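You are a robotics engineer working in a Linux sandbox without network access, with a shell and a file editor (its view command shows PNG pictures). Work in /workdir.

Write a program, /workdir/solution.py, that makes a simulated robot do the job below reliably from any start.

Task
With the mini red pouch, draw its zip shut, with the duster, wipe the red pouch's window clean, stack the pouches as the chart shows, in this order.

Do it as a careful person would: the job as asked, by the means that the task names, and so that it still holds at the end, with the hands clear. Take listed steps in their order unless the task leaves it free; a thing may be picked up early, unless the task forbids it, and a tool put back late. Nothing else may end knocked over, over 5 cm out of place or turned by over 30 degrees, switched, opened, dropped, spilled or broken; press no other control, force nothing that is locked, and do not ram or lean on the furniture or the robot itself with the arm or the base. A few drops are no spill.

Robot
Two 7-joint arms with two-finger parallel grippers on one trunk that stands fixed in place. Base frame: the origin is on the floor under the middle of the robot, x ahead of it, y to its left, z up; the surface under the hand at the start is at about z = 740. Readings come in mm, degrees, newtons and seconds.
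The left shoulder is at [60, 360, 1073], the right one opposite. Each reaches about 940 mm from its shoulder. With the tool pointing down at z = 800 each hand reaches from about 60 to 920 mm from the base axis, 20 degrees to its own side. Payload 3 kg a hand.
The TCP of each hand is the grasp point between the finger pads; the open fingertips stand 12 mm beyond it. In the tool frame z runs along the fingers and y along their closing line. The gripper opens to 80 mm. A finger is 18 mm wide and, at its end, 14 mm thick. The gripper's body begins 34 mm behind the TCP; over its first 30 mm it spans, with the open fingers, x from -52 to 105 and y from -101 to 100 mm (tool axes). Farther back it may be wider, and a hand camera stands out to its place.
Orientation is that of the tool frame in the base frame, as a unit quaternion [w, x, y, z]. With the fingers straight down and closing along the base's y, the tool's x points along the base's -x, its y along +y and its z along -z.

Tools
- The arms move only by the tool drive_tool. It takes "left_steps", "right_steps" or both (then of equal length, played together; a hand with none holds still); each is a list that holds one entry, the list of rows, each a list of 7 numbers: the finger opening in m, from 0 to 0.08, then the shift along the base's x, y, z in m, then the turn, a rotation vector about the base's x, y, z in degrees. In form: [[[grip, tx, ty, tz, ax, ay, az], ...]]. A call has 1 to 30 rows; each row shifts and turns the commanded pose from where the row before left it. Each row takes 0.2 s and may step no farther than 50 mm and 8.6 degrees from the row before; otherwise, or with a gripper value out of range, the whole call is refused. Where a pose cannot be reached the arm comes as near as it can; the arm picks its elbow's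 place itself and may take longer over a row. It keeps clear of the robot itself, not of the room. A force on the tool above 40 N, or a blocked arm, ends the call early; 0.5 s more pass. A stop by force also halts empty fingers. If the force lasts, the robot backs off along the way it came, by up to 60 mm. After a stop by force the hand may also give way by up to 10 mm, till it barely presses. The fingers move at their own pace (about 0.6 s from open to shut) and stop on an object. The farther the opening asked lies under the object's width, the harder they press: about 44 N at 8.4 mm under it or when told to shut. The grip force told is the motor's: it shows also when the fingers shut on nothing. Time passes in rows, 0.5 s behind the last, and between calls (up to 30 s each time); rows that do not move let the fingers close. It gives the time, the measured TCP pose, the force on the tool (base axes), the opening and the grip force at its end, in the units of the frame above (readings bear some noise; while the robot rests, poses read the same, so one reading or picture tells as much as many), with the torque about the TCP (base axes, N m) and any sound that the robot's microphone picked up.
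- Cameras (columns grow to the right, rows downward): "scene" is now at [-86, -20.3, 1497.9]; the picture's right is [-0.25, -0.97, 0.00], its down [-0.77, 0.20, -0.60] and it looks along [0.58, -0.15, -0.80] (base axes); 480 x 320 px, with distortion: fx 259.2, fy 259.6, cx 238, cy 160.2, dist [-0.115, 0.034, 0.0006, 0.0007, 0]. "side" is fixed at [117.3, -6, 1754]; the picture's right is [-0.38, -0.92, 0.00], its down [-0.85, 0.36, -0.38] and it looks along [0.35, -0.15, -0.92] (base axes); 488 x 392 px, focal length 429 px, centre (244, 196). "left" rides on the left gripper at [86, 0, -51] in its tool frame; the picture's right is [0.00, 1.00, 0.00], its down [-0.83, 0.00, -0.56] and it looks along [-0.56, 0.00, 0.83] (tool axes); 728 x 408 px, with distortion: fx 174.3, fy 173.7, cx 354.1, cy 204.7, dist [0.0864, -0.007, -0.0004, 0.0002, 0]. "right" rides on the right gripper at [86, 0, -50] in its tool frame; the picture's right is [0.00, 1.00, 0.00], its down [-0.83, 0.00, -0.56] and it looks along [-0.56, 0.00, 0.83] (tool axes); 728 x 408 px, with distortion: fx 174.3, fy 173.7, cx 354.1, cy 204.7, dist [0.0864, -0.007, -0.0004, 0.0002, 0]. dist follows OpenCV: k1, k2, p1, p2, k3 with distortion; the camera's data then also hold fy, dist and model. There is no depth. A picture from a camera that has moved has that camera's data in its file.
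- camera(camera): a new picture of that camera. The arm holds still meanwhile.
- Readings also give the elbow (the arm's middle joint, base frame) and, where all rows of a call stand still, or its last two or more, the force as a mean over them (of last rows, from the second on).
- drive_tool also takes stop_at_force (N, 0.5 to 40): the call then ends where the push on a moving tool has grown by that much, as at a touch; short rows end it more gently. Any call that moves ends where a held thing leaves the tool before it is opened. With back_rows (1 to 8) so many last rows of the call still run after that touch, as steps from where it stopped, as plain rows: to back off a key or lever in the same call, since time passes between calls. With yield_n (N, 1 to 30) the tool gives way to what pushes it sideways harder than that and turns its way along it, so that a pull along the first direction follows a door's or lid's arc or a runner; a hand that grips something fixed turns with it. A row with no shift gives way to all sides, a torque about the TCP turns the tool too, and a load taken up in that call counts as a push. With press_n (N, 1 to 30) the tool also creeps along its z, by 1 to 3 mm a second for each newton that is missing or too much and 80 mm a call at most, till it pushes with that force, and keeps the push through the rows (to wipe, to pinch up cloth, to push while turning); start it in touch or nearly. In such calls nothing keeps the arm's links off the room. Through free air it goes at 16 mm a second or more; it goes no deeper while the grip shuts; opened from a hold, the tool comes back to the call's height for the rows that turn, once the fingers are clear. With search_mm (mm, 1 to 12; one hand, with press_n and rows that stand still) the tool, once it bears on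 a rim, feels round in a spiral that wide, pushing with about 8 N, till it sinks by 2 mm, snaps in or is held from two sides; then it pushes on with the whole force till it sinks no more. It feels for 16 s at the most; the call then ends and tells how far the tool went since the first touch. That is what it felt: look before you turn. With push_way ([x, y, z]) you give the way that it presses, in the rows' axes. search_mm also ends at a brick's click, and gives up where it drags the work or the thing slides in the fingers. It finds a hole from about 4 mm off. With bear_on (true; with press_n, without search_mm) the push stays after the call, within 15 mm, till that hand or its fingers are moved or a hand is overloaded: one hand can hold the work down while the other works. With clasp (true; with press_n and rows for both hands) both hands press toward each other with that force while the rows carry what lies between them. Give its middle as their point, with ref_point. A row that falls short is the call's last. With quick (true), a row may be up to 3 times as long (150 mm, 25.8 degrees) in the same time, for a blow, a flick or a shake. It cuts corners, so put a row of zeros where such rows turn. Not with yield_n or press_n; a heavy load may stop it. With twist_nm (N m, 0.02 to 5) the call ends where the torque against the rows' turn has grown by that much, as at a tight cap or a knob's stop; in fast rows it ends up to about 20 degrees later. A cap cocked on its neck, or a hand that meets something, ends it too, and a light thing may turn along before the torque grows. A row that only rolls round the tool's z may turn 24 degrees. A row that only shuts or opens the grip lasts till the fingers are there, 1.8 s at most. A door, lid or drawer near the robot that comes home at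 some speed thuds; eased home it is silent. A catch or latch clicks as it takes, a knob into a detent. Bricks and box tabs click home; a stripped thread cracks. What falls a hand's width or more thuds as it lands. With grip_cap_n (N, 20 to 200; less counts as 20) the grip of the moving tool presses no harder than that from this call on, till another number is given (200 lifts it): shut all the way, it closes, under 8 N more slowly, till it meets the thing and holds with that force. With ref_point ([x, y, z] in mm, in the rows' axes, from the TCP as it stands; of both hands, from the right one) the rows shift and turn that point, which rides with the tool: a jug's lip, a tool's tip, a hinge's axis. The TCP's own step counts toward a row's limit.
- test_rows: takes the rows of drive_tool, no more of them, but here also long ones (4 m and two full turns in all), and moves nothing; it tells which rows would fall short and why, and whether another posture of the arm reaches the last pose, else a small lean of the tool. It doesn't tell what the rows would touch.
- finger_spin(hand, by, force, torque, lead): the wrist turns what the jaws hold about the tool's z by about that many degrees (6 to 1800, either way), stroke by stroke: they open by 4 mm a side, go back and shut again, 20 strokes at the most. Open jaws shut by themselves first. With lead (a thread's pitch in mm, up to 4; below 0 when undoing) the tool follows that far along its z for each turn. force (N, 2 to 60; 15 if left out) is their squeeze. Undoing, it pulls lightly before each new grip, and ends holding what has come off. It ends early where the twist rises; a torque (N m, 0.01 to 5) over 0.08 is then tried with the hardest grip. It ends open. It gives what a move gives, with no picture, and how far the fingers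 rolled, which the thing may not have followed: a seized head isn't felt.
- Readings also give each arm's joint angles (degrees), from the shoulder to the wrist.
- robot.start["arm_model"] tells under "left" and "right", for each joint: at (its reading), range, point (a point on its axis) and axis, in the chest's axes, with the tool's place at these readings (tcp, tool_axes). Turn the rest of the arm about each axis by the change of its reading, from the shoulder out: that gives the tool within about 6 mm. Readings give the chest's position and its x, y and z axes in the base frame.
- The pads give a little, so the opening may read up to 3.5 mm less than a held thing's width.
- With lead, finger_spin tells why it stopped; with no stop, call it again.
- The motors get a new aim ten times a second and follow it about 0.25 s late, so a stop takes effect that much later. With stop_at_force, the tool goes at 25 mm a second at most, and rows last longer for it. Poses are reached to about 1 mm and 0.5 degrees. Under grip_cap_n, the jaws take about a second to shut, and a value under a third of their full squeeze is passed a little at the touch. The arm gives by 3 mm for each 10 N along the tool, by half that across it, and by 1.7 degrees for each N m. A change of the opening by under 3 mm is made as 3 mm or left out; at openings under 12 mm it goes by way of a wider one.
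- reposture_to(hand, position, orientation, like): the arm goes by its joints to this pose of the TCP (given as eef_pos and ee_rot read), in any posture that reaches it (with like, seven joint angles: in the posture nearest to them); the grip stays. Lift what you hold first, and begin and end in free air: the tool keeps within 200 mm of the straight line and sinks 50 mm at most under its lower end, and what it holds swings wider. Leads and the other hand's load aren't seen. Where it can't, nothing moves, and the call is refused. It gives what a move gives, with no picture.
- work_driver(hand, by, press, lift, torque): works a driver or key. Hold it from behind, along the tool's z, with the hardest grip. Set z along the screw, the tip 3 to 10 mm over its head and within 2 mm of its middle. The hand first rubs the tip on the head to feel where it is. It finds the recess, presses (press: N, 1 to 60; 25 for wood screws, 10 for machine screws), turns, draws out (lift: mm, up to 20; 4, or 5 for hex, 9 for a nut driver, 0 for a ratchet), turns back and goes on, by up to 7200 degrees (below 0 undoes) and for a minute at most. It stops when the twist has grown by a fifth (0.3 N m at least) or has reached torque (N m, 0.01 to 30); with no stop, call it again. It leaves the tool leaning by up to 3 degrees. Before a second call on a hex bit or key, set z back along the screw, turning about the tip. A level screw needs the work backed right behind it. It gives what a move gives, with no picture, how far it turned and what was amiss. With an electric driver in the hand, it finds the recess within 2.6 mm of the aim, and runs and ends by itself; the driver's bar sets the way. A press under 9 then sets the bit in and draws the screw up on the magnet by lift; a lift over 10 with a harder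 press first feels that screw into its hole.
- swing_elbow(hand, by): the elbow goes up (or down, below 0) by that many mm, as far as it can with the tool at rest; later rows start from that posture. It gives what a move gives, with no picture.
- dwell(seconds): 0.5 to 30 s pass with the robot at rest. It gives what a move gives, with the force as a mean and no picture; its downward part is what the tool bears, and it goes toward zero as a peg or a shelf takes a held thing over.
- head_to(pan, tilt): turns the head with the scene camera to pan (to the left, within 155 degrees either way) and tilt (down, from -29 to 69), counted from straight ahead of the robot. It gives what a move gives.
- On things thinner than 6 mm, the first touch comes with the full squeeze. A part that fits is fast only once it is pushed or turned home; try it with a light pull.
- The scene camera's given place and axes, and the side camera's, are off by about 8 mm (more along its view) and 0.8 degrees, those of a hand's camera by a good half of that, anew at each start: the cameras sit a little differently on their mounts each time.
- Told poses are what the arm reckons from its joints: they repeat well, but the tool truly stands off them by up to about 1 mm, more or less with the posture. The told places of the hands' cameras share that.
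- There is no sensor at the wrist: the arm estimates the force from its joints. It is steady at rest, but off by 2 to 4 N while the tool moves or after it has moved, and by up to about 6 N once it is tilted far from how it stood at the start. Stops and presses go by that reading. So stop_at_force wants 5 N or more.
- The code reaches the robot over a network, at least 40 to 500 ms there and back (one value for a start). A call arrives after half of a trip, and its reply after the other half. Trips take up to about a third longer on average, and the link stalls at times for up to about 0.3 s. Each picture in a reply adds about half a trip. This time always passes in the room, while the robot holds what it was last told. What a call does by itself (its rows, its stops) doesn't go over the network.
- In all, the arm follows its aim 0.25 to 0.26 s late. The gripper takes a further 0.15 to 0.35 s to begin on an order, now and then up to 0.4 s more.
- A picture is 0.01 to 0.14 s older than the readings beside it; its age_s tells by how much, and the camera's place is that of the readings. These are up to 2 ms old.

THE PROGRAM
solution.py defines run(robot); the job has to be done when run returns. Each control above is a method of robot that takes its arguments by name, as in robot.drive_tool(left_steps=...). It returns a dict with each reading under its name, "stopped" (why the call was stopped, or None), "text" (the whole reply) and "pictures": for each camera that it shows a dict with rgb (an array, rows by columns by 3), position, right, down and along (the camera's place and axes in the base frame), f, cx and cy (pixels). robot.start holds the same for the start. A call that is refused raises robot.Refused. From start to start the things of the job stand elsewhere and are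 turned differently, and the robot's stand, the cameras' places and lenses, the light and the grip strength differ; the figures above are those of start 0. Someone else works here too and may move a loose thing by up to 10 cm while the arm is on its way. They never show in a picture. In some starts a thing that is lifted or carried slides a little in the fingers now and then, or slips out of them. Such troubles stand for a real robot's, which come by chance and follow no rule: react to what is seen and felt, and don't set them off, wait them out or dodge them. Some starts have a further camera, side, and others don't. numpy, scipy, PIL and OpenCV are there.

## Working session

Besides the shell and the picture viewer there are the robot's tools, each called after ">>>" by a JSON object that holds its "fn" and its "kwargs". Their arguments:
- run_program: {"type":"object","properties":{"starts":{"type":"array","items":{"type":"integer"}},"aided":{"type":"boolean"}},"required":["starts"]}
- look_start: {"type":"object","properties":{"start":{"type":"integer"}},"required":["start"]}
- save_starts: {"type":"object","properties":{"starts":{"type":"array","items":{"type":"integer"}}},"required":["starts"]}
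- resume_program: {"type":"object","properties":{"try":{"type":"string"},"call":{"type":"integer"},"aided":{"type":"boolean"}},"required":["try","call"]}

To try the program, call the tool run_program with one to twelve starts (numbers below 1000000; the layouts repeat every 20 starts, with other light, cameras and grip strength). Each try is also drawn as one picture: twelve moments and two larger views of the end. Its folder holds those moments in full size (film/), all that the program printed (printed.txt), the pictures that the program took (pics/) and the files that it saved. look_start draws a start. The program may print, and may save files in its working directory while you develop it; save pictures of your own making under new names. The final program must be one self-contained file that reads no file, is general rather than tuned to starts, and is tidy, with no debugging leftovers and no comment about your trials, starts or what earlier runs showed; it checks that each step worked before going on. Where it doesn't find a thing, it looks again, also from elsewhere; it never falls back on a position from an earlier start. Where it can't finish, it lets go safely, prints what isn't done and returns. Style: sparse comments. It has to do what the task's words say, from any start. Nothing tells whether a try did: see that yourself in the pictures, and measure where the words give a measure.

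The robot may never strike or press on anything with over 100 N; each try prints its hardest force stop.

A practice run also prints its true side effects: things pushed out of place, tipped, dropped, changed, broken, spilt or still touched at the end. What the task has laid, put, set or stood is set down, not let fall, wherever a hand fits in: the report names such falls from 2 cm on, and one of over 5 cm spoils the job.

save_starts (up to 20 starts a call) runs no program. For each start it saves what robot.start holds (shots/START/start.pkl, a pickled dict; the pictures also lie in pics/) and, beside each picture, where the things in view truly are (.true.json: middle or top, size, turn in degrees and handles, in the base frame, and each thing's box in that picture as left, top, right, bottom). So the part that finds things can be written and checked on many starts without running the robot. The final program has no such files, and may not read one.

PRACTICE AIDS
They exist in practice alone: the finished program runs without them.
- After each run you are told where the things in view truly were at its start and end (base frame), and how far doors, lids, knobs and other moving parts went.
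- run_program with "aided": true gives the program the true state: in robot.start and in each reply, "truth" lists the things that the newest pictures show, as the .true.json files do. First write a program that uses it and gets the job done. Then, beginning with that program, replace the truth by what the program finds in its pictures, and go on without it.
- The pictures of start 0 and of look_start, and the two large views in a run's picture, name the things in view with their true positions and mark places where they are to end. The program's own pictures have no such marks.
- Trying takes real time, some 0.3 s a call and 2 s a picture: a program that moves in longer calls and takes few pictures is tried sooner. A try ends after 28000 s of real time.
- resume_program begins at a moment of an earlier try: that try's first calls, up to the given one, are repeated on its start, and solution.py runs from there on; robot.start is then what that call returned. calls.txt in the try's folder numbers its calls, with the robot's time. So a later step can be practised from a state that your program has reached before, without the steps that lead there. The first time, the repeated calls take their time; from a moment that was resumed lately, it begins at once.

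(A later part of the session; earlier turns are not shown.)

```bash
cd /workdir && cat src/p1_base.py src/p2_find.py
```

```text
"""Zip the red pouch shut, wipe its window, and stack cards and pouches on the plate."""
import itertools
from collections import namedtuple

import cv2
import numpy as np
from scipy import ndimage
from scipy.spatial.transform import Rotation

X, Y, Z = np.eye(3)
DOWN = np.diag([-1.0, 1.0, -1.0])
TIP = 12.0


# ---------------------------------------------------------------- geometry

def vec(*values):
    return np.array(values, float)


def norm(v):
    return float(np.linalg.norm(v))


def turn(axis, degrees):
    return Rotation.from_rotvec(np.radians(degrees) * axis).as_matrix()


def rotvec(rot):
    return Rotation.from_matrix(rot).as_rotvec(degrees=True)


def heading(degrees):
    a = np.radians(degrees)
    return np.stack([np.cos(a), np.sin(a), np.zeros_like(a)], -1)


def wrap(angle, about=0.0, period=180.0):
    return about + (angle - about + period / 2) % period - period / 2


def at_height(point, z):
    return vec(point[0], point[1], z)


def tool(yaw, pitch=0.0, roll=0.0):
    """Fingers down; pitch leans the hand to its camera's side, roll along its closing line."""
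    return turn(Z, yaw) @ turn(Y, -pitch) @ turn(X, -roll) @ DOWN


def search(score, start, spans, steps, rounds=4):
    """Coarse-to-fine grid search; score takes one candidate per row."""
    best, steps = np.array(start, float), np.array(steps, float)
    counts = np.ceil(np.array(spans) / steps).astype(int)
    for _ in range(rounds):
        grid = best + np.array(list(itertools.product(*(range(-n, n + 1) for n in counts)))) * steps
        values = np.concatenate([score(grid[i:i + 1000]) for i in range(0, len(grid), 1000)])
        best, steps, counts = grid[values.argmax()], steps / 2, np.minimum(2 * counts, 2)
    return best, float(values.max())


# ---------------------------------------------------------------- pictures

class View:
    def __init__(self, picture, eye, axes):
        self.rgb = np.asarray(picture['rgb'], np.float32)
        self.log = np.log(cv2.GaussianBlur(self.rgb, (0, 0), 0.7) + 8)
        self.eye, self.axes = eye, axes
        self.focal = vec(picture['f'], picture.get('fy', picture['f']))
        self.centre = vec(picture['cx'], picture['cy'])
        self.dist = picture.get('dist', [0.0] * 5)
        self.free = np.ones(self.rgb.shape[:2], np.float32)

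    def project(self, points):
        local = (points - self.eye) @ self.axes.T
        depth = np.maximum(local[..., 2], 1e-3)
        x, y = local[..., 0] / depth, local[..., 1] / depth
        k1, k2, p1, p2, k3 = self.dist
        x, y = np.clip(x, -9, 9), np.clip(y, -9, 9)
        r = np.minimum(x * x + y * y, 7)
        u = x * k + 2 * p1 * x * y + p2 * (r + 2 * x * x)
        v = y * k + 2 * p2 * x * y + p1 * (r + 2 * y * y)
        return np.stack([u, v], -1) * self.focal + self.centre

    @staticmethod
    def sample(image, pixels):
        return cv2.remap(image, pixels.astype(np.float32), None, cv2.INTER_LINEAR)

    def across(self, image, points, way, gap):
        """The image on both sides of a line through the points, and where both sides show."""
        pixels = self.project(points)
        along = self.project(points + way) - pixels
        side = along[..., ::-1] * (gap, -gap) / (np.linalg.norm(along, axis=-1, keepdims=True) + 1e-9)
        seen = self.sample(self.free, pixels + side) * self.sample(self.free, pixels - side) > 0.99
        return self.sample(image, pixels + side), self.sample(image, pixels - side), seen


def polyline(corners, spacing):
    points, ways = [], []
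    for a, b in zip(corners, corners[1:]):
        n = max(2, round(norm(b - a) / spacing))
        points += [a + (b - a) * (i + 0.5) / n for i in range(n)]
        ways += [(b - a) / norm(b - a)] * n
    return np.array(points), np.array(ways)


PAD = [(8.7, 0, 12), (8.7, 9.5, 12), (9.5, 9.5, -3), (-9.5, 9.5, -3), (-9.5, 0, -3), (-9.0, 0, 9)]


def fit_mount(view, opening):
    """How far the camera sits off its told place, from the outline of the black pads (tool axes)."""
    pad = np.array(PAD) + Y * opening / 2
    points, ways = map(np.vstack, zip(polyline(pad, 2), polyline(pad[::-1] * (1, -1, 1), 2)))
    grey = view.log.max(axis=2)

    def score(shifts, gap):
        outside, inside, seen = view.across(grey, points - shifts[:, None], ways, gap)
        return (np.tanh(outside - inside) * seen).mean(axis=1)

    shift, quality = search(lambda s: score(s, 3.0), (0, 0, 0), (12, 12, 12), (2, 1.5, 1.5), 2)
    return search(lambda s: score(s, 0.7), shift, (2, 2, 2), (0.5, 0.5, 0.5), 3)[0], quality


# ---------------------------------------------------------------- finding things

POUCH, CORNER = vec(52.3, 76.8), 26.0
PLATE, CARD = vec(72.5, 100), vec(55, 80)
THICK = {'red': 36.0, 'blue': 24.5, 'card': 2.0, 'plate': 8.0, 'duster': 3.0, 'rack': 110.0}
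ZIP_DEPTH, ZIP_END, PULL = 15.5, 60.0, 27.0


class Thing(namedtuple('Thing', 'pos yaw', defaults=(0.0,))):
    """The middle of a thing's top, and the heading of its short axis."""

    def at(self, x, y, z=0.0):
        return self.pos + turn(Z, self.yaw) @ vec(x, y, z)

    def local(self, point):
        return (point - self.pos) @ turn(Z, self.yaw)

    def gap(self, half, point):
        return norm(np.maximum(abs(self.local(point)[:2]) - half, 0))


def apart(a, b):
    return norm((a - b)[:2])


def placed(points, poses):
    """Points turned and shifted by each row of x, y, yaw."""
    ahead, left = heading(poses[:, 2:]), heading(poses[:, 2:] + 90)
    return points[:, :1] * ahead + points[:, 1:2] * left + points[:, 2:] * Z + poses[:, None] * (1, 1, 0)


def disc(size):
    return cv2.getStructuringElement(cv2.MORPH_ELLIPSE, (int(size) | 1,) * 2)


def colour_mask(view, colour):
    """Pale colours are judged against the board's wood, which takes out the camera's cast."""
    r, g, b = np.moveaxis(view.log, 2, 0)
    tan = (r - b > 0.24) & (r - g < 0.36) & (g - b > 0.1)
    wood = tan & (g >= np.percentile(g[tan], 95) - 0.3) if tan.any() else ~tan
    warm, light = r - b - np.median((r - b)[wood]), g - np.median(g[wood])
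    masks = {
        'red': (r - g > 0.45) & (b - g > -0.12),
        'blue': (b - r > 0.4) & (b - g > 0.1),
        'wood': (abs(warm) < 0.15) & (r - g < 0.3) & (light > -0.45),
        'rack': tan & (light < -0.5),
        'plate': (abs(warm + 0.38) < 0.18) & (light > -0.2),
        'duster': (abs(warm + 0.28) < 0.12) & (abs(light + 0.45) < 0.4),
        'pull': np.interp(light, (-1.05, -0.7), (1, 0)) * (abs(r - g) < 0.4),
    }
    return masks[colour].astype(np.float32)


class Plan:
    """A view redrawn square on, as if all that it shows lay in one plane."""

    def __init__(self, view, middle, half, cell, axes=(X, Y), wall=np.inf):
        rows, columns = (np.arange(-h, h + cell, cell) for h in half)
        self.points = middle + rows[:, None, None] * axes[0] + columns[:, None] * axes[1]
        self.view, self.cell, self.pixels = view, cell, view.project(self.points)
        self.seen = (self.show(view.free) > 0.99) & (self.points[..., 0] < wall)

    def show(self, image):
        return self.view.sample(image, self.pixels)

    def mask(self, colour):
        return self.seen & (self.show(colour_mask(self.view, colour)) > 0.5)

    def morph(self, mask, how, size):
        return cv2.morphologyEx(mask.astype(np.uint8), how, disc(size / self.cell)) > 0

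    def blobs(self, colour, least, fill=0, trim=0, within=True):
        """Patches of a colour with at least that area, the largest first."""
        mask = self.morph(self.mask(colour) & within, cv2.MORPH_CLOSE, fill)
        labels, _ = ndimage.label(self.morph(mask, cv2.MORPH_OPEN, trim))
        areas = np.bincount(labels.ravel())[1:] * self.cell ** 2
        return [labels == i + 1 for i in np.argsort(-areas) if areas[i] >= least]

    def oblong(self, blob):
        points = self.points[blob]
        (x, y), (a, b), angle = cv2.minAreaRect(points[:, :2].astype(np.float32))
        return Thing(vec(x, y, points[0, 2]), wrap(angle + 90 * (a > b)))


def find_layout(view, floor, wall):
    """Rough places of everything on the board that bears the red pouch, from afar."""
    plan = Plan(view, vec(650, 0, floor + 12), (500, 850), 3.0, wall=wall - 25)
    reds = plan.blobs('red', 5000, 12, 12)
    for wood in plan.blobs('wood', 40000, trim=12):
        board = wood.any(axis=1)[:, None] & wood.any(axis=0)
        red = [blob for blob in reds if board[blob].mean() > 0.6]
        if red:
            near = plan.morph(board, cv2.MORPH_DILATE, 120)
            found = {
                'red': red[:1],
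                'blue': plan.blobs('blue', 6000, 0, 60, near),
                'duster': plan.blobs('duster', 2500, 6, 36, board)[:1],
                'plate': plan.blobs('plate', 14000, 0, 75, near)[:1],
                'rack': plan.blobs('rack', 4000, 15, 45, board)[:1],
            }
            return {kind: [Thing(at_height(pos, floor + THICK[kind]), yaw) for pos, yaw in map(plan.oblong, blobs)]
                    for kind, blobs in found.items() if blobs}
    return {}


def find_bare_spot(view, near):
    plan = Plan(view, near, (60, 170), 2.0)
    room = ndimage.distance_transform_edt(np.pad(plan.morph(plan.mask('wood'), cv2.MORPH_CLOSE, 10), 1))[1:-1, 1:-1]
    return plan.points[np.unravel_index(room.argmax(), room.shape)] if room.max() > 12 else None


def find_chart_bar(view, x):
    """Where the line of sight to the chart's red bar crosses the upright plane at x."""
    plan = Plan(view, vec(x, view.eye[1], 1100), (270, 700), 2.0, (Z, Y))
    blue = plan.morph(plan.mask('blue'), cv2.MORPH_DILATE, 60)
    bars = [blob for blob in plan.blobs('red', 600, 14) if blue[blob].any()]
    return plan.points[bars[0]].mean(axis=0) if bars else None


def crossing(eyes, points):
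    ways = [(point - eye) / norm(point - eye) for eye, point in zip(eyes, points)]
    across = [np.eye(3) - np.outer(way, way) for way in ways]
    return np.linalg.solve(sum(across), sum(a @ eye for a, eye in zip(across, eyes)))


def read_chart(view, bar, floor):
    """The layers from the bottom up: coloured bars are pouches, thin tan ones are cards."""
    plan = Plan(view, at_height(bar, floor + 280), (220, 35), 1.0, (Z, Y))
    seen = plan.seen.all(axis=1)
    r, g, b = plan.show(view.log).mean(axis=1).T
    blue, red = (ndimage.binary_closing(seen & rows, np.ones(9)) for rows in (b - r > 0.5, r - g > 0.6))
    rest = seen & ~blue & ~red
    if not rest.any():
        return []
    paper = rest & (g >= np.median(g[rest]))
    card = rest & (g - b > np.median((g - b)[paper]) + 0.06) & (g < np.median(g[paper]) - 0.15)
    layers = [(band.start, kind) for kind, rows, least in (('blue', blue, 15), ('red', red, 15), ('card', card, 3))
              for band, in ndimage.find_objects(ndimage.label(rows)[0]) if band.stop - band.start >= least]
    return [kind for _, kind in sorted(layers)]


def fit_outline(view, unlike, guess, half, corner=0.0, thick=0.0):
    """The pose at which the image steps up most clearly across the outline of a box."""
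    arc = (0, 30, 60, 90) if corner else (0,)
    corners = [vec(*(half - corner), 0) * np.sign(heading(45.0 + q)) + corner * heading(q + a + 0.0)
               for q in (0, 90, 180, 270) for a in arc]
    points, ways = polyline(corners + corners[:1], 9)

    def score(poses, gaps):
        at, way = placed(points + Z * guess.pos[2], poses), placed(ways, poses * Z)
        at[..., 2] -= thick * (np.cross(view.eye - at, way)[..., 2] > 0)
        sides = [view.across(unlike, at, way, gap) for gap in gaps]
        return np.mean([np.tanh((out - inside) / (0.1 + inside)) * seen for inside, out, seen in sides], axis=(0, 2))

    pixel = view.focal[0] / norm(guess.pos - view.eye)
    pose, quality = search(lambda p: score(p, [7 * pixel]), (*guess.pos[:2], guess.yaw), (30, 30, 18), (5, 5, 6), 1)
    if quality < 0.7:
        pose, _ = search(lambda p: score(p, [9 * pixel]), pose, (130, 130, 90), (10, 10, 10), 1)
    gaps = vec(0.8, 2, 4.5) * pixel
    (x, y, yaw), quality = search(lambda p: score(p, gaps), pose, (9, 9, 8), (3, 3, 2))
    return Thing(vec(x, y, guess.pos[2]), wrap(yaw, guess.yaw)), quality


def find(view, kind, guess):
    """The thing near the guess, and how well it shows, from 0 to 1."""
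    if kind == 'rack':
        return find_racked_card(view, guess)
    if kind == 'duster':
        return find_duster(view, guess)
    if kind == 'card':
        return find_flat_card(view, guess)
    unlike = 1 - cv2.morphologyEx(colour_mask(view, kind), cv2.MORPH_CLOSE, disc(9))
    shape = (PLATE, 0.0) if kind == 'plate' else (POUCH, CORNER)
    return fit_outline(view, 0.25 * unlike, guess, *shape, THICK[kind])


def find_flat_card(view, guess):
    """It has nearly the board's colour, so only part of its outline shows well."""
    plan = Plan(view, guess.pos, (40, 40), 4.0)
    tan = plan.mask('wood')
    if not tan.any():
        return guess, 0.0
    image = view.log - np.median(plan.show(view.log)[tan], axis=0)
    card, quality = fit_outline(view, np.hypot(image[..., 1], 3 * (image[..., 0] - image[..., 2])), guess, CARD)
    return card, 1.3 * quality * Plan(view, card.pos, (36, 36), 4.0).mask('wood').mean()


def find_duster(view, guess):
    plan = Plan(view, guess.pos, (190, 190), 2.0)
    ground, best = plan.mask('wood') + 0.4 * plan.mask('red'), (guess, 0.0)
    for blob in plan.blobs('duster', 1500, 8, 24):
        around = plan.morph(blob, cv2.MORPH_DILATE, 24) & ~plan.morph(blob, cv2.MORPH_DILATE, 10)
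        quality = (ground[around].mean() + plan.seen[around].all()) / 2 * (blob.sum() * plan.cell ** 2 < 15000)
        if quality > best[1]:
            best = Thing(plan.points[blob].mean(axis=0)), quality
    return best


def find_racked_card(view, guess):
    """An upright card, by its light cut edges round a dark face; its yaw is that of its top edge."""
    w = CARD[1]
    points, ways = polyline(vec((-w, 0, -70), (-w, 0, 0), (w, 0, 0), (w, 0, -50)) + Z * guess.pos[2], 6)
    inner = points * (0.93, 1, 1) - Z * 7
    green = np.ascontiguousarray(view.log[..., 1])

    def score(poses, gap):
        at = placed(points, poses)
        one, other, seen = view.across(green, at, placed(ways, poses * Z), gap)
        edge, face = (view.sample(green, view.project(p)) for p in (at, placed(inner, poses)))
        peak = np.tanh(4 * (edge - one)) + np.tanh(4 * (edge - other))
        return np.average((peak + np.tanh(4 * (edge - face))) * seen, 1, 1 + abs(ways[:, 2])) / 2

    pose, _ = search(lambda p: score(p, 3.0), (*guess.pos[:2], 0), (51, 130, 4), (3, 1.3, 2), 1)
    (x, y, yaw), quality = search(lambda p: score(p, 2.5), pose, (18, 1.5, 1.5), (1, 0.5, 0.5), 2)
    return Thing(vec(x, y, guess.pos[2]), yaw), quality


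def edge_width(view, pos, rot):
    """How wide a held card's top edge shows against the black pads; it narrows if the card slides."""
    plan = Plan(view, pos - rot[:, 2] * 3, (5, 8), 0.1, rot.T)
    profile = plan.show(view.rgb).mean(axis=(0, 2))
    profile = profile / max(np.percentile(profile, 30), 1)
    return plan.cell * np.interp(profile, (1.3, max(2.2, profile.max())), (0, 1)).sum()


def zip_track(s):
    """The slider's place on a pouch and the heading into the pouch, s mm on from the middle of its end."""
    straight, arc = POUCH[0] - CORNER, CORNER * np.pi / 2
    inward = 90 + np.sign(s) * np.clip((abs(s) - straight) / arc, 0, 1) * 90
    middle = np.stack([np.clip(s, -straight, straight), CORNER - POUCH[1] + np.maximum(abs(s) - straight - arc, 0),
                       np.full_like(inward, -ZIP_DEPTH)], -1)
    return middle - (CORNER + 1) * heading(inward), inward


def find_pull(views, pouch, expected):
    """How far along its track the slider is, where its pull's tip is on the pouch, and how well the pull shows."""
    band = pouch.pos + zip_track(np.arange(-110.0, 111, 4))[0] @ turn(Z, -pouch.yaw)
    darks = [cv2.polylines(colour_mask(view, 'pull'), [view.project(band).round().astype(np.int32)], False, 0.3, 8)
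             for view in views]
    darks = [cv2.GaussianBlur(dark, (0, 0), 1.5) for dark in darks]
    lengths = PULL + vec(-17, -14, -11, -8, -5, -2, 2, 5)[:, None]
    weights = vec(1, 1, 1, 1, 1, 2, -2, -1) / 7

    def ray(poses):
        s, swing, droop = poses.T
        slider, inward = zip_track(s)
        slope = heading(droop)
        return slider[:, None], -(heading(inward + swing) * slope[:, :1] + Z * slope[:, 1:2])[:, None]

    def score(poses):
        slider, way = (part @ turn(Z, -pouch.yaw) for part in ray(poses))
        at, total = pouch.pos + slider + way * lengths, 0
        for view, dark in zip(views, darks):
            one, other, seen = view.across(dark, at, way, 7 * view.focal[0] / norm(pouch.pos - view.eye))
            total = total + ((view.sample(dark, view.project(at)) - (one + other) / 2) * seen) @ weights
        return total / len(views) * (abs(poses[:, 0]) < ZIP_END + 6)

    pose, quality = search(score, (expected, 0, 21), (40, 88, 49), (2, 6, 7), 3)
    slider, way = ray(pose[None])
    return pose[0], (slider + way * PULL).ravel(), quality
```

```bash
cd /workdir && cat src/p3_arm.py src/p5_run.py
```

```text
# ---------------------------------------------------------------- arms

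class Trouble(Exception):
    pass


REACH = 778.0
Goal = namedtuple('Goal', 'pos angles grip pace', defaults=(None, None, None, 45.0))


def box(xs, ys, zs):
    return np.array(list(itertools.product(xs, ys, zs)), float)


HAND = np.vstack([box((-24, 24), (-102, 102), (-34,)), box((-32, 32), (-104, 104), (-60, -100)),
                  box((-52,), (-25, 25), (-52, -100)), box((108,), (-22, 22), (-38, -85))]
                 + [54 * heading(np.arange(0.0, 360, 45)) - Z * back for back in (160, 295)])


def finger(opening):
    return np.vstack([box((-10, 10), (-1, 15), (13, -4)), box((-11, 11), (14, 27), (-18, -36))]) + Y * opening / 2


class Arm:
    def __init__(self, rig, side):
        self.rig, self.side = rig, side
        self.sign = 1 if side == 'left' else -1
        self.shoulder = vec(60, 360 * self.sign, 1073)
        self.home = vec(420, 580 * self.sign, 1020)
        self.angles, self.grip, self.source = np.zeros(3), 80.0, None
        self.mount, self.tilt, self.shot = None, np.zeros(3), None
        self.sync()
        self.calibrate(rig.state['pictures'].get(side) or rig.picture(side))

    def reading(self, name):
        return np.array(self.rig.state[f'{self.side}_{name}'], float)

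    @property
    def opening(self):
        return float(self.reading('opening'))

    def measured(self):
        return self.reading('eef_pos'), Rotation.from_quat(np.roll(self.reading('ee_rot'), -1)).as_matrix()

    def sync(self):
        self.pos, rot = self.measured()
        yaw, pitch, roll = Rotation.from_matrix(rot @ DOWN).as_euler('ZYX', degrees=True)
        self.angles = vec(wrap(yaw, self.angles[0], 360), -pitch, -roll)

    def error(self):
        pos, rot = self.measured()
        return max(norm(pos - self.pos), 2 * norm(rotvec(rot @ tool(*self.angles).T)))

    def holds(self):
        return self.grip == 0 and self.opening > 0.7

    def lean(self, pos, angles):
        """How far the hand has to lean away from the shoulder to leave the arm room."""
        return float(np.clip((370 - apart(wrist(pos, angles), self.shoulder)) / 5.5, 0, 15))

    def rows(self, goals):
        rows = []
        for goal in goals:
            pos = self.pos if goal.pos is None else goal.pos
            angles = self.angles if goal.angles is None else vec(*goal.angles)
            self.grip = self.grip if goal.grip is None else goal.grip
            n = int(max(norm(pos - self.pos) / goal.pace, norm(angles - self.angles) / 7.5) + 0.98) or 1
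            for p, a in zip(np.linspace(self.pos, pos, n + 1)[1:], np.linspace(self.angles, angles, n + 1)[1:]):
                shift, spin = self.rig.off_wall(p, a) - self.pos, rotvec(tool(*a) @ tool(*self.angles).T)
                parts = int(max(norm(shift) / 49, norm(spin) / 8.5)) + 1
                shift = np.round(shift / parts, 1)
                rows += [np.r_[self.grip / 1000, shift / 1000, spin / parts].tolist()] * parts
                self.pos, self.angles = self.pos + shift * parts, a
        return rows

    def follow(self, goals, **options):
        return self.rig.drive({self: goals}, **options)

    def move(self, pos=None, angles=None, grip=None, pace=45.0, rest=0, **options):
        return self.follow([Goal(pos, angles, grip, pace)] + [Goal()] * rest, **options)

    def rise(self, height, pace=45.0):
        self.move(self.pos + Z * height, pace=pace, slack=np.inf)
        self.sync()

    def swing(self, pos, angles):
        """By the joints, with the elbow up, and outward where the hand leans that way."""
        x, y, _ = wrist(pos, angles) - self.shoulder
        bearing, out = np.degrees(np.arctan2(y, x)), 100 * max(0, -self.sign * tool(*angles)[1, 2])
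        like = vec(-self.sign * bearing - out, 20, out, 125, 0, 35, self.sign * (angles[0] - bearing))
        quaternion = np.roll(Rotation.from_matrix(tool(*angles)).as_quat(), 1)
        self.pos, self.angles = pos, angles
        reply = self.rig.call('reposture_to', hand=self.side, position=pos.tolist(),
                              orientation=quaternion.tolist(), like=like.tolist())
        if reply['stopped'] or self.error() > 8:
            raise Trouble(reply['stopped'] or 'the arm fell short')

    def travel(self, pos, angles, grip=None):
        """Up, across and down; a swing bulges outward, so near the wall it goes in two parts."""
        rig, angles = self.rig, vec(*angles)
        if self.pos[2] < rig.clear - 15:
            self.rise(rig.clear - self.pos[2])
        low = pos[2] < rig.clear - 15
        above = rig.off_wall(at_height(pos, rig.clear) if low else pos, angles)
        shift, spin, bulge = above - self.pos, angles - self.angles, apart(above, self.pos) ** 2 / 800
        excess = max(rig.past_wall(self.pos + shift * k, self.angles + spin * k) + bulge * k * (1 - k)
                     for k in (0.15, 0.3, 0.5, 0.7, 0.85))
        if excess > 2:
            self.swing(self.pos + shift / 2 - X * (15 + 2 * min(excess, 40)), self.angles + spin / 2)
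        self.swing(above, angles)
        if low or grip not in (None, self.grip):
            self.move(pos, grip=grip)

    def park(self):
        self.travel(self.home, (0, 0, 0))

    def calibrate(self, picture):
        pos, rot = self.measured()
        view = View(picture, (picture['position'] - pos) @ rot, picture_axes(picture) @ rot)
        shift, quality = fit_mount(view, self.opening)
        self.mount = view.eye + shift * (quality > 0.5)

    def shoot(self):
        self.shot = self.rig.picture(self.side), *self.measured(), self.opening
        return self.shot

    def view(self, picture, pos, rot, opening):
        tilted = rot @ Rotation.from_rotvec(self.tilt).as_matrix()
        view = View(picture, pos + tilted @ self.mount, picture_axes(picture) @ rot @ tilted.T)
        body = box((-24, 26), np.linspace(-104, 104, 9), (-32, -50))
        for part in (finger(opening), finger(opening) * (1, -1, 1), body):
            outline = cv2.convexHull(view.project(pos + part @ rot.T).astype(np.int32))
            cv2.fillConvexPoly(view.free, outline, 0)
        return view

    def look(self):
        return self.view(*self.shoot())

    def aim(self, eye, angles, over=True):
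        pos = eye - tool(*angles) @ self.mount
        pos = pos - (pos - self.shoulder) * (1, 1, 0) * max(0, 1 - REACH / apart(pos, self.shoulder))
        (self.travel if over else self.move)(pos, angles, 80)


def wrist(pos, angles):
    return pos - tool(*angles)[:, 2] * 320


def picture_axes(picture):
    return vec(picture['right'], picture['down'], picture['along'])


class Rig:
    def __init__(self, robot):
        self.robot, self.state = robot, dict(robot.start)
        self.wall, self.clear = np.inf, 900.0
        self.left, self.right = Arm(self, 'left'), Arm(self, 'right')

    def call(self, name, **arguments):
        try:
            reply = getattr(self.robot, name)(**arguments)
        except self.robot.Refused as refusal:
            raise Trouble(f'{name} was refused: {refusal}')
        self.state.update(reply)
        return reply

    def picture(self, camera):
        return self.call('camera', camera=camera)['pictures'][camera]

    def overview(self):
        picture = self.picture('scene')
        return View(picture, vec(*picture['position']), picture_axes(picture))

    def past_wall(self, pos, angles):
        return pos[0] + (HAND @ tool(*angles)[0]).max() + 14 - self.wall

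    def off_wall(self, pos, angles):
        return pos - X * max(0.0, self.past_wall(pos, angles))

    def drive(self, plans, slack=6.0, **options):
        """Plays the goals of one or both arms; tells whether an expected touch ended them."""
        rows = {arm: arm.rows(goals) for arm, goals in plans.items()}
        count = max(map(len, rows.values()))
        for arm in rows:
            rows[arm] += [[arm.grip / 1000] + [0.0] * 6] * (count - len(rows[arm]))
        for i in range(0, count, 30):
            steps = {f'{arm.side}_steps': [rows[arm][i:i + 30]] for arm in rows}
            stopped = self.call('drive_tool', **steps, **options)['stopped']
            if stopped:
                break
        pressed, error = 'press_n' in options, max(arm.error() for arm in rows)
        if stopped or pressed or error > slack:
            for arm in rows:
                arm.sync()
            if not pressed and not (stopped and 'stop_at_force' in options):
                raise Trouble(stopped or f'the arm fell {error:.0f} mm short')
        return bool(stopped)


def run(robot):
    undone = ['shutting the zip', 'wiping the window', 'stacking the pouches']
    job = Job(robot)
    try:
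        job.attempt(job.survey)
        for step in (job.shut_zip, job.wipe_window):
            job.attempt(step)
            undone.pop(0)
        job.build_stack()
        undone.pop(0)
    except Trouble:
        print('Not done:', ', '.join(undone))
    finally:
        job.let_go()
```

```bash
cd /workdir && cat src/p4_job.py
```

```text
# ---------------------------------------------------------------- the job

TABLE = 740.0
CARD_HANG = 87.0
SLID = 0  # DEV
PINCH = {'blue': 5.5, 'red': 0.0}


class Job:
    def __init__(self, robot):
        self.rig = Rig(robot)
        self.left, self.right = self.rig.left, self.rig.right
        self.floor = TABLE + 10
        self.things, self.chart, self.stack, self.lifted = {}, [], [], []
        self.slider, self.duster_place, self.halves_wiped, self.half_turns = -40.0, None, 0, 0
        self.fetched, self.card_width = False, np.inf

    def attempt(self, step, *arguments, tries=3):
        for remaining in range(tries - 1, -1, -1):
            try:
                return step(*arguments)
            except Trouble as trouble:
                print(f'{step.__name__}: {trouble}')
                self.let_go()
                if not remaining:
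                    raise

    def let_go(self):
        for arm in (self.left, self.right):
            arm.sync()
            try:
                if arm.source:
                    self.put_back(arm)
                if arm.grip == 0:
                    arm.move(grip=28, rest=2, slack=np.inf)
                if apart(arm.pos, arm.home) > 50:
                    arm.rise(45, 15)
                    arm.move(arm.pos + (0, 40 * arm.sign, 90), slack=np.inf)
                    arm.park()
            except Trouble as trouble:
                print(f'clearing the {arm.side} hand: {trouble}')

    def put_back(self, arm):
        """Returns the load to where it was taken; if it has been lost, it will be sought under the hand."""
        (kind, pos, angles), arm.source = arm.source, None
        if arm.holds():
            arm.rise(max(self.rig.clear + 75 - arm.pos[2], 0), 20)
            arm.travel(at_height(pos, arm.pos[2]), angles)
            arm.move(pos + Z * 3, pace=5, stop_at_force=8)
        elif kind != 'card':
            self.things[kind][0] = Thing(at_height(arm.pos, self.floor + THICK[kind]))

    # -- looking

    def hover(self, arm, kind, thing, yaw, shift=0.0):
        height = {'plate': 230, 'card': 210, 'rack': 190}.get(kind, 170)
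        eye = thing.pos + shift + Z * height - heading(yaw) * (35 + 20 * abs(np.sin(np.radians(yaw - thing.yaw))))
        arm.aim(eye + vec(-40, 105, 0) * (kind == 'rack'), (yaw, 0, 0))

    def locate(self, arm, kind, guess, yaw=0.0):
        """Looks from straight above; failing that, from higher up and from all round."""
        shifts = [vec(0, 0, 110), vec(0, 130, 90), vec(0, -130, 90), vec(-110, 0, 90)]
        shift = np.zeros(3)
        for _ in range(8):
            try:
                self.hover(arm, kind, guess, yaw, shift)
            except Trouble:
                if not shift.any():
                    raise
                arm.sync()
            thing, quality = find(arm.look(), kind, Thing(guess.pos + shift * (0.6, 0.6, 0), guess.yaw))
            if quality > 0.55 and not shift.any() and apart(thing.pos, guess.pos) < (170 if kind == 'rack' else 35):
                return thing
            if quality > 0.55:
                guess, shift = thing, np.zeros(3)
            elif shifts:
                shift = shifts.pop(0)
            else:
                break
        raise Trouble(f'the {kind} thing was not found')

    def update(self, arm, kind, yaw=0.0):
        thing = self.locate(arm, kind, self.things[kind][0], yaw)
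        self.things[kind][0] = Thing(thing.pos, wrap(thing.yaw, -10))
        return self.things[kind][0]

    def survey(self):
        rig = self.rig
        rig.drive({arm: [Goal(arm.home, (0, 0, 0), 80)] for arm in (self.left, self.right)}, slack=60)
        view, rough = self.scan(('red', 'blue'))
        rig.wall = max(pouch.pos[0] for pouch in rough['red'] + rough['blue']) + 50
        self.study_chart(view)
        red = self.gauge(rough['red'][0])
        _, self.things = self.scan(('red', 'duster', 'plate', 'rack') + ('blue',) * self.chart.count('blue'), view)
        bias = np.clip(red.pos - self.things['red'][0].pos, -35, 35)
        self.things = {kind: [Thing(pos + bias, yaw) for pos, yaw in things] for kind, things in self.things.items()}
        self.things['red'] = [red]

    def scan(self, wanted, view=None):
        for pan in (None, None, -10, -40, 20):
            if pan is not None:
                self.right.park()
                self.rig.call('head_to', pan=pan, tilt=50)
            view = view or self.rig.overview()
            layout = find_layout(view, self.floor, self.rig.wall)
            if all(len(layout.get(kind, ())) >= wanted.count(kind) for kind in wanted):
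                return view, layout
            view = None
        raise Trouble('not all things of the job were found')

    def gauge(self, guess):
        """Feels the board's height, and takes the right camera's tilt from two views of the red pouch."""
        arm = self.right
        red = self.locate(arm, 'red', guess)
        shots = [arm.shot]
        spot = find_bare_spot(arm.view(*arm.shot), at_height(red.pos, self.floor))
        if spot is None:
            raise Trouble('no bare spot shows on the board')
        arm.travel(at_height(spot, TABLE + 42), (0, 0, 0), 0)
        if not arm.move(at_height(spot, TABLE), pace=1, stop_at_force=6):
            raise Trouble('the board was not felt')
        self.floor = arm.pos[2] - TIP - 0.3
        self.rig.clear = self.floor + 155
        red = Thing(at_height(red.pos, self.floor + THICK['red']), red.yaw)
        self.hover(arm, 'red', red, 110.0)
        shots.append(arm.shoot())

        def mismatch(*tilt):
            arm.tilt = vec(*tilt, 0)
            a, b = (find(arm.view(*shot), 'red', red)[0].pos for shot in shots)
            return (a - b)[:2]

        gaps = np.array([mismatch(*tilt) for tilt in ((0.03, 0), (0, 0.03), (-0.03, 0), (0, -0.03))])
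        tilt = np.linalg.lstsq((gaps[2:] - gaps[:2]).T / 0.06, gaps.mean(axis=0), rcond=None)[0]
        arm.tilt = vec(*tilt, 0) * (norm(tilt) < 0.04)
        return find(arm.view(*shots[1]), 'red', red)[0]

    def study_chart(self, overview):
        """Reads the chart, whose distance is also that of the wall."""
        arm, safe = self.left, self.rig.wall
        guess = find_chart_bar(overview, safe + 70)
        eyes, points = [], []
        for aside in (90, -90, 0, -250, 250):
            arm.aim(vec(safe - 230, aside + (0 if guess is None else guess[1]), self.floor + 380), (0, 30, 0))
            view = arm.look()
            point = find_chart_bar(view, safe)
            if point is not None:
                eyes, points = eyes + [view.eye], points + [point]
            if len(points) == 2:
                break
        else:
            raise Trouble('the chart was not found')
        bar = crossing(eyes, points)
        self.rig.wall = bar[0] - 2
        for back, height in ((160, 230), (190, 260), (150, 200)):
            arm.aim(at_height(bar - X * back, self.floor + height), (0, 45, 0))
            self.chart = read_chart(arm.look(), bar, self.floor)
            if self.chart.count('red') == 1 and 'blue' in self.chart:
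                return arm.park()
        raise Trouble('the chart could not be read')

    # -- the zip

    def view_pull(self, red, expected):
        arm, views, (slider, inward) = self.right, [], zip_track(expected)
        for aside in (-38, 38):
            eye = red.at(*(slider - 72 * heading(inward + aside) + Z * 105))
            arm.aim(eye, (red.yaw + np.clip(inward + aside / 2, 45, 150), 0, 0), over=not views)
            views.append(arm.look())
        return find_pull(views, red, expected)

    def locate_pull(self, red):
        expected, others = self.slider, [0.0, ZIP_END, -40.0]
        for _ in range(6):
            s, tip, quality = self.view_pull(red, expected)
            if quality > 0.35 and abs(s - expected) < 20:
                return s, tip
            if quality < 0.35 and not others:
                break
            expected = s if quality > 0.35 else others.pop(0)
        raise Trouble('the pull was not found')

    def shut_zip(self):
        self.update(self.right, 'plate')
        red = self.update(self.right, 'red', 70.0)
        self.slider, tip = self.locate_pull(red)
        if self.slider > ZIP_END - 8:
            return
        self.draw_zip(red, self.slider, tip)
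        after = self.update(self.right, 'red', 70.0)
        self.slider, _, quality = self.view_pull(after, ZIP_END)
        # A pull that stands toward the camera hardly shows; then it counts that the pouch was not dragged along.
        stayed = apart(after.at(50, -50), red.at(50, -50)) < 12
        if not (self.slider > ZIP_END - 8 if quality > 0.5 else stayed):
            raise Trouble('the slider is not at its end')

    def draw_zip(self, red, start, tip):
        """The fingers face the pouch from the pull's tip and swing the pull out as they close."""
        arm, slider = self.right, zip_track(start)[0]
        core = vec(*np.clip(tip[:2], CORNER - POUCH, POUCH - CORNER), 0)
        facing = wrap(np.degrees(np.arctan2(*(core - tip)[1::-1])), 90, 360)
        yaw = np.clip(facing, 15, 145)
        length = (slider - core) @ heading(yaw) + CORNER + 12
        opening = 2 * abs((tip - slider) @ heading(yaw + 90)) + 22

        def goal(s, yaw, pitch, height, pace=5.0):
            pos = red.at(*(zip_track(s)[0] - length * heading(yaw)))
            height = max(height, np.interp(self.things['plate'][0].gap(PLATE, pos), (12, 28), (23, 14)))
            return Goal(at_height(pos, self.floor + height), (red.yaw + yaw, pitch, 0), pace=pace)

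        lean = min(arm.lean(*goal(start, yaw, 0, 0)[:2]), 8)
        height = np.clip(THICK['red'] + tip[2], 14.5 + lean / 10, 24)
        above = goal(start, yaw, -lean, 70, 30)._replace(grip=opening)
        arm.follow([above, Goal(), Goal(), goal(start, yaw, -lean, height, 8)])
        arm.move(grip=0, rest=2, grip_cap_n=200)
        if not 0.7 < arm.opening < 2.6:
            raise Trouble('the pull is not between the fingers')
        arm.follow([goal(start, a, -lean, 17) for a in np.linspace(yaw, max(yaw, 85), 10)])
        path = [goal(s, np.clip(zip_track(s)[1], max(yaw, 85), 145), np.interp(s, (-30, 50), (-lean, 13)), 17)
                for s in np.linspace(start, ZIP_END + 18, 24)]
        arm.follow(path[:1])
        aside = at_height(red.at(0, 230), self.rig.clear)
        self.hold(red.at(-4, 35), (red.yaw - 65, 16, 0), 50, aside)
        arm.follow(path + [Goal()] * 2, slack=10)
        if not arm.holds():
            raise Trouble('the pull has left the fingers')
        arm.follow(path[-3:-2])
        arm.move(grip=14, rest=2)
        arm.move(arm.pos - heading(arm.angles[0]) * 15 + Z * 12, pace=8)
        self.left.rise(60, 12)
        self.left.move(aside)
        self.left.park()

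    def hold(self, point, angles, grip, via):
        arm = self.left
        arm.travel(via, angles)
        arm.follow([Goal(point + (0, 40, 60), grip=grip), Goal(point + Z * 30, pace=25),
                    Goal(at_height(point, self.floor + 23), pace=8)])
        arm.move(rest=3, press_n=20, bear_on=True, push_way=[0, 0, -1])

    # -- the window

    def wipe_window(self):
        arm = self.right
        self.take_duster()
        while self.halves_wiped < 2:
            if self.halves_wiped > self.half_turns:
                self.turn_pouch()
            self.wipe_half()
        self.left.park()
        _, pos, angles = arm.source
        arm.travel(pos + Z * 65, angles)
        arm.move(pos + Z * 3, pace=10)
        arm.move(grip=50, rest=1)
        arm.source = None
        arm.move(pos + Z * 90, pace=25)
        self.update(arm, 'duster')

    def take_duster(self):
        arm = self.right
        for yaw, height, grip in ((0, 14.0, 44), (70, 12.5, 60), (0, 11.5, 70)):
            duster = self.update(arm, 'duster')
            lean = arm.lean(duster.pos, (yaw, 0, 0))
            height += lean / 10 + (THICK['red'] - 2) * (self.things['red'][0].gap(POUCH, duster.pos) == 0)
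            pos, angles = at_height(duster.pos, self.floor + height), (yaw, -lean, 0)
            arm.follow([Goal(pos + Z * 70, angles, grip, 25), Goal(pos + Z * 25, pace=20), Goal(pos, pace=7)])
            arm.move(grip=0, rest=2, grip_cap_n=200)
            if arm.holds():
                self.duster_place = arm.source = self.duster_place or ('duster', pos, angles)
                return arm.move(at_height(pos, self.rig.clear), pace=25)
        raise Trouble('the duster could not be pinched up')

    def stand_by(self):
        red = self.things['red'][0]
        self.right.travel(at_height(red.at(20, -200), self.rig.clear + 10), (red.yaw + 90, 28, 0))

    def wipe_half(self):
        """Wipes the right half of the window while the left hand holds the other."""
        arm = self.right
        for _ in range(3):
            self.stand_by()
            red = self.update(self.left, 'red', -90.0)
            self.hold(red.at(0, 60), (red.yaw - 90, 20, 0), 44, red.at(0, 100, 110))
            angles = (red.yaw + 90, 28, -arm.lean(red.at(-30, -58), (red.yaw + 90, 28, 0)))
            arm.follow([Goal(red.at(0, -60, 100), angles, pace=30), Goal(red.at(0, -35, 70), pace=20),
                        Goal(red.at(0, -35, 3), pace=12)])
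            arm.follow([Goal(red.at(x, y, z), pace=17) for x in (0, 15, 30, 22, 7, -7, -22, -30, -15)
                        for y, z in ((-58, 3), (0, -1), (-58, 3))], slack=10)
            if not arm.holds():
                raise Trouble('the duster has left the fingers')
            arm.move(red.at(0, -70, 120), pace=25)
            self.stand_by()
            self.left.rise(60, 12)
            if apart(self.update(self.left, 'red', -90.0).at(0, -40), red.at(0, -40)) < 25:
                self.halves_wiped += 1
                return
        raise Trouble('the pouch slides about under the duster')

    def turn_pouch(self):
        """Half a turn under the spread fingers, far enough from the plate for the corners to pass."""
        arm, red, plate = self.left, self.things['red'][0], self.things['plate'][0]
        spot = red.pos
        while plate.gap(PLATE, spot) < 95 and apart(spot, red.pos) < 25:
            spot = spot + Y * 5
        arm.travel(red.pos + Z * 40, (red.yaw, 0, 0), 80)
        arm.follow([Goal(red.pos - Z, pace=10), Goal(), Goal(spot - Z, pace=5), Goal(angles=(-188, 0, 0)), Goal(),
                    Goal(spot + Z * 50, pace=15)])
        self.things['red'] = [Thing(spot)]
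        self.half_turns += 1

    # -- the stack

    def build_stack(self):
        self.stack = [('plate', self.attempt(self.update, self.right, 'plate'))]
        for kind in self.chart:
            self.fetched = False
            self.attempt(self.add_layer, kind)

    def target(self, kind=None):
        """Where the next layer goes: on the top one, a little toward the plate's middle."""
        plate, top = self.stack[0][1], self.stack[-1][1]
        shift = np.clip((plate.pos - top.pos) / 2, -4, 4) * (1, 1, 0)
        return Thing(top.pos + shift + Z * THICK.get(kind, 0), plate.yaw)

    def add_layer(self, kind):
        arm = self.right
        if self.fetched:
            self.hover(arm, kind, self.target(kind), 0.0)
            layer, quality = find(arm.look(), kind, self.target(kind))
            self.fetched = quality > 0.5 and apart(layer.pos, self.target().pos) < 80
        if not self.fetched and kind == 'card':
            self.take_card()
            self.fetched = True
            self.bring_card()
            self.lay_card()
        elif not self.fetched:
            self.choose_pouch(kind)
            self.take_pouch(arm, kind)
            self.fetched = True
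            self.lay_pouch(arm, kind, self.target())
        spot = self.target(kind)
        layer = self.locate(arm, kind, spot)
        print('LAYER', kind, spot.local(layer.pos)[:2], round(layer.yaw - spot.yaw, 1))  # DEV
        for _ in range(3):
            if not 8 < apart(layer.pos, spot.pos) < 85:
                break
            if len(self.stack) == 1:
                self.centre_card(layer, spot)
            elif not self.square_up(kind, layer, spot):
                break
            layer = self.locate(arm, kind, spot)
            print('LAYER again', spot.local(layer.pos)[:2], round(layer.yaw - spot.yaw, 1))  # DEV
        if apart(layer.pos, spot.pos) > 25:
            raise Trouble(f'the {kind} layer does not lie on the stack')
        if kind != 'card':
            self.things[kind].pop(0)
        self.stack.append((kind, layer))
        self.rig.clear = max(self.rig.clear, layer.pos[2] + 70)

    def square_up(self, kind, layer, spot):
        """Pushes the edge that stands out most with the sides of both fingers, if the wall leaves room."""
        arm, off = self.right, spot.local(layer.pos)
        axis = int(abs(off[1]) > abs(off[0]))
        out = heading(spot.yaw + 90 * axis) * np.sign(off[axis])
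        half, yaw = CARD if kind == 'card' else POUCH, wrap(spot.yaw + 90 * axis, 20)
        angles = (yaw, 15 * (out[0] > 0.5), 0)
        end = spot.pos + out * (half[axis] + 9) - Z * 3
        touch = end + out * (abs(off[axis]) + 40 * abs(np.radians(layer.yaw - spot.yaw)))
        if self.rig.past_wall(touch + out * 4, angles) > 0:
            return False
        arm.travel(touch + out * 10 + Z * 40, angles, 50)
        arm.follow([Goal(touch + out * 10, pace=8), Goal(end, pace=3), Goal(), Goal(end + out * 6, pace=3),
                    Goal(end + out * 6 + Z * 40, pace=15)])
        return True

    def take_card(self):
        arm = self.right
        card = self.locate(arm, 'rack', self.things['rack'][0])
        if abs(card.pos[1] - arm.pos[1]) < 40:
            card = self.locate(arm, 'rack', Thing(card.pos - Y * 20))
        pos, angles = at_height(card.pos, self.floor + CARD_HANG), (card.yaw, 0, 0)
        arm.move(card.pos + Z * 30, angles, 16, pace=25, rest=3)
        if arm.move(pos, pace=5, stop_at_force=7):
            raise Trouble('a finger met the cards')
        arm.move(grip=0, rest=5, grip_cap_n=200)
        if not arm.holds():
            raise Trouble('no card is between the fingers')
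        arm.source = 'card', pos, angles
        if SLID: arm.move(grip=12, rest=2); arm.move(pos + Z * SLID * (len(self.stack) + 1) / 8, pace=5); arm.move(grip=0, rest=5)  # DEV
        arm.follow([Goal(pos + Z * 30, pace=12), Goal(pos + Z * 145, pace=25)])

    def bring_card(self):
        """Over the stack, checks that the card has not slid; the first card, felt on the plate, sets the measure."""
        arm = self.right
        for _ in range(4):
            kind, top = self.stack[-1]
            arm.travel(at_height(top.at(0, 30), max(arm.pos[2], top.pos[2] + 145)), (top.yaw + 90, 0, 0))
            view = arm.look()
            if self.stack_moved(view):
                continue
            width, firm = edge_width(view, *arm.measured()), top if kind == 'plate' else self.vacant()
            if width > 0.87 * self.card_width or not firm:
                return
            if self.regrip_card(firm) < 4:
                self.card_width = width
                return
        raise Trouble('the card does not stay put in the fingers')

    def stack_moved(self, view):
        kind, top = self.stack[-1]
        seen, quality = find(view, kind, top)
        if quality < 0.4:
            return False
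        moved = apart(seen.pos, top.pos) > 20
        if moved:
            self.stack = [(name, Thing(seen.at(*top.local(layer.pos)), layer.yaw + seen.yaw - top.yaw))
                          for name, layer in self.stack]
        self.stack[-1] = kind, seen
        return moved

    def regrip_card(self, spot):
        """Stands the card on a firm spot and grips it anew; tells how far it had slid."""
        arm, height, angles = self.right, self.right.pos[2], (spot.yaw + 90, 0, 0)
        arm.follow([Goal(at_height(spot.pos, height), angles, pace=25), Goal(spot.pos + Z * (CARD_HANG + 38), pace=20)])
        arm.move(spot.pos + Z * (CARD_HANG - 8), pace=1.2, stop_at_force=7)
        slid = arm.pos[2] - spot.pos[2] - CARD_HANG
        if slid >= 4:
            arm.move(grip=12, rest=2)
            arm.move(spot.pos + Z * CARD_HANG, pace=5)
            arm.move(grip=0, rest=5)
        arm.move(at_height(spot.pos, height), pace=25)
        return slid

    def lay_card(self):
        """Stands the card on the far rim and lets it lean down on the lower finger."""
        arm, (kind, top), roll = self.right, self.stack[-1], 30.0
        yaw, way, foot = top.yaw + 90, heading(top.yaw), top.at(36 if kind == 'plate' else 44, 0)
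        pos = foot - tool(yaw, 0, roll)[:, 2] * CARD_HANG
        arm.follow([Goal(at_height(pos, arm.pos[2]), pace=25), Goal(pos + Z * 25, (yaw, 0, roll), pace=20),
                    Goal(pos + Z * 2, pace=6)])
        arm.move(grip=80)
        arm.source = None

        def support(lean, ahead=0.0):
            angles = (yaw, 0, np.interp(lean, (54, 90), (roll, 10)))
            ledge = foot + way * ahead + 106 * (Z * np.cos(np.radians(lean)) - way * np.sin(np.radians(lean)))
            return Goal(ledge - tool(*angles) @ vec(0, 40, -3), angles, pace=6 if ahead else 10)

        flat = 80 if kind == 'plate' else 91.5
        arm.follow([support(lean) for lean in np.linspace(54, 80, 7)]
                   + [support(min(flat, 87), 5), support(flat, 5), Goal(), support(flat, -12)])

    def centre_card(self, card, spot):
        """Slides the card over the plate under the spread fingertips."""
        arm, back = self.right, -np.clip(card.pos[0] - spot.pos[0] + 10, 0, 35) * X
        offset = back @ turn(Z, card.yaw) + Z * TIP
        arm.travel(card.at(*offset) + Z * 8, (card.yaw, 0, 0), 70)
        if arm.move(arm.pos - Z * 15, pace=0.8, stop_at_force=5):
            arm.follow([Goal(), Goal(), Goal(at_height(spot.at(*offset), arm.pos[2]), (spot.yaw, 0, 0), pace=3), Goal()],
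                       press_n=5)
        arm.rise(30, 10)

    def vacant(self):
        """A bare place on the board where a pouch has lain."""
        others = [self.stack[0][1], *self.things['blue'], *self.things['red']]
        return next((Thing(at_height(pos, self.floor), yaw) for pos, yaw in self.lifted
                     if all(apart(pos, other.pos) > 135 for other in others)), None)

    def choose_pouch(self, colour):
        """Puts the nearest pouch of the colour first; the left hand brings it over if it is out of reach."""
        def far(pouch):
            return apart(pouch.pos - X * 45, self.right.shoulder) > REACH

        pouches, vacant = self.things[colour], self.vacant()
        pouches.sort(key=lambda pouch: (far(pouch) and not vacant, apart(pouch.pos, self.stack[0][1].pos)))
        if far(self.update(self.right, colour, 90.0)) and vacant:
            self.right.park()
            self.update(self.left, colour, -90.0)
            self.take_pouch(self.left, colour)
            self.lay_pouch(self.left, colour, vacant)
            pouches[0] = Thing(vacant.pos + Z * THICK[colour])
            self.left.park()
            self.update(self.right, colour, 90.0)

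    def take_pouch(self, arm, colour):
        """Pinches the long wall on the robot's side."""
        pouch = self.things[colour][0]
        pos, angles = pouch.at(-44.5, 0, -PINCH[colour]), (pouch.yaw - 90 * arm.sign, 0, 0)
        arm.follow([Goal(pos + Z * 80, angles, 34, 25), Goal(pos + Z * 30, pace=20), Goal(pos, pace=8)])
        arm.move(grip=0, rest=3, grip_cap_n=20)
        if not arm.holds():
            raise Trouble('the pouch is not between the fingers')
        arm.source, way = (colour, pos, angles), heading(pouch.yaw)
        self.lifted.append(pouch)
        arm.follow([Goal(pos + way * 10 + Z * 40, pace=10), Goal(pos + way * 20 + Z * 150, pace=18)])

    def lay_pouch(self, arm, colour, spot):
        """It hangs from the fingers, so its far side touches first and the hand swings down about that."""
        pos, angles = spot.at(-46.5, 0, THICK[colour] - PINCH[colour]), (spot.yaw - 90 * arm.sign, 0, 0)
        height = max(arm.pos[2], spot.pos[2] + 140)
        arm.follow([Goal(at_height(arm.pos, height), pace=25), Goal(at_height(spot.pos, height), angles, pace=22),
                    Goal(), Goal(), Goal(spot.at(3, 0, 120), pace=15)])
        arm.follow([Goal(spot.at(x, 0, z), pace=8) for x, z in ((3, 100), (-16, 89), (-31, 74), (-40, 58))]
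                   + [Goal(pos + Z * 7, pace=6)])
        arm.move(grip=28, rest=2)
        arm.source = None
        arm.follow([Goal(pos + Z * 28, pace=5), Goal(pos + Z * 66, grip=80, pace=10)])
```

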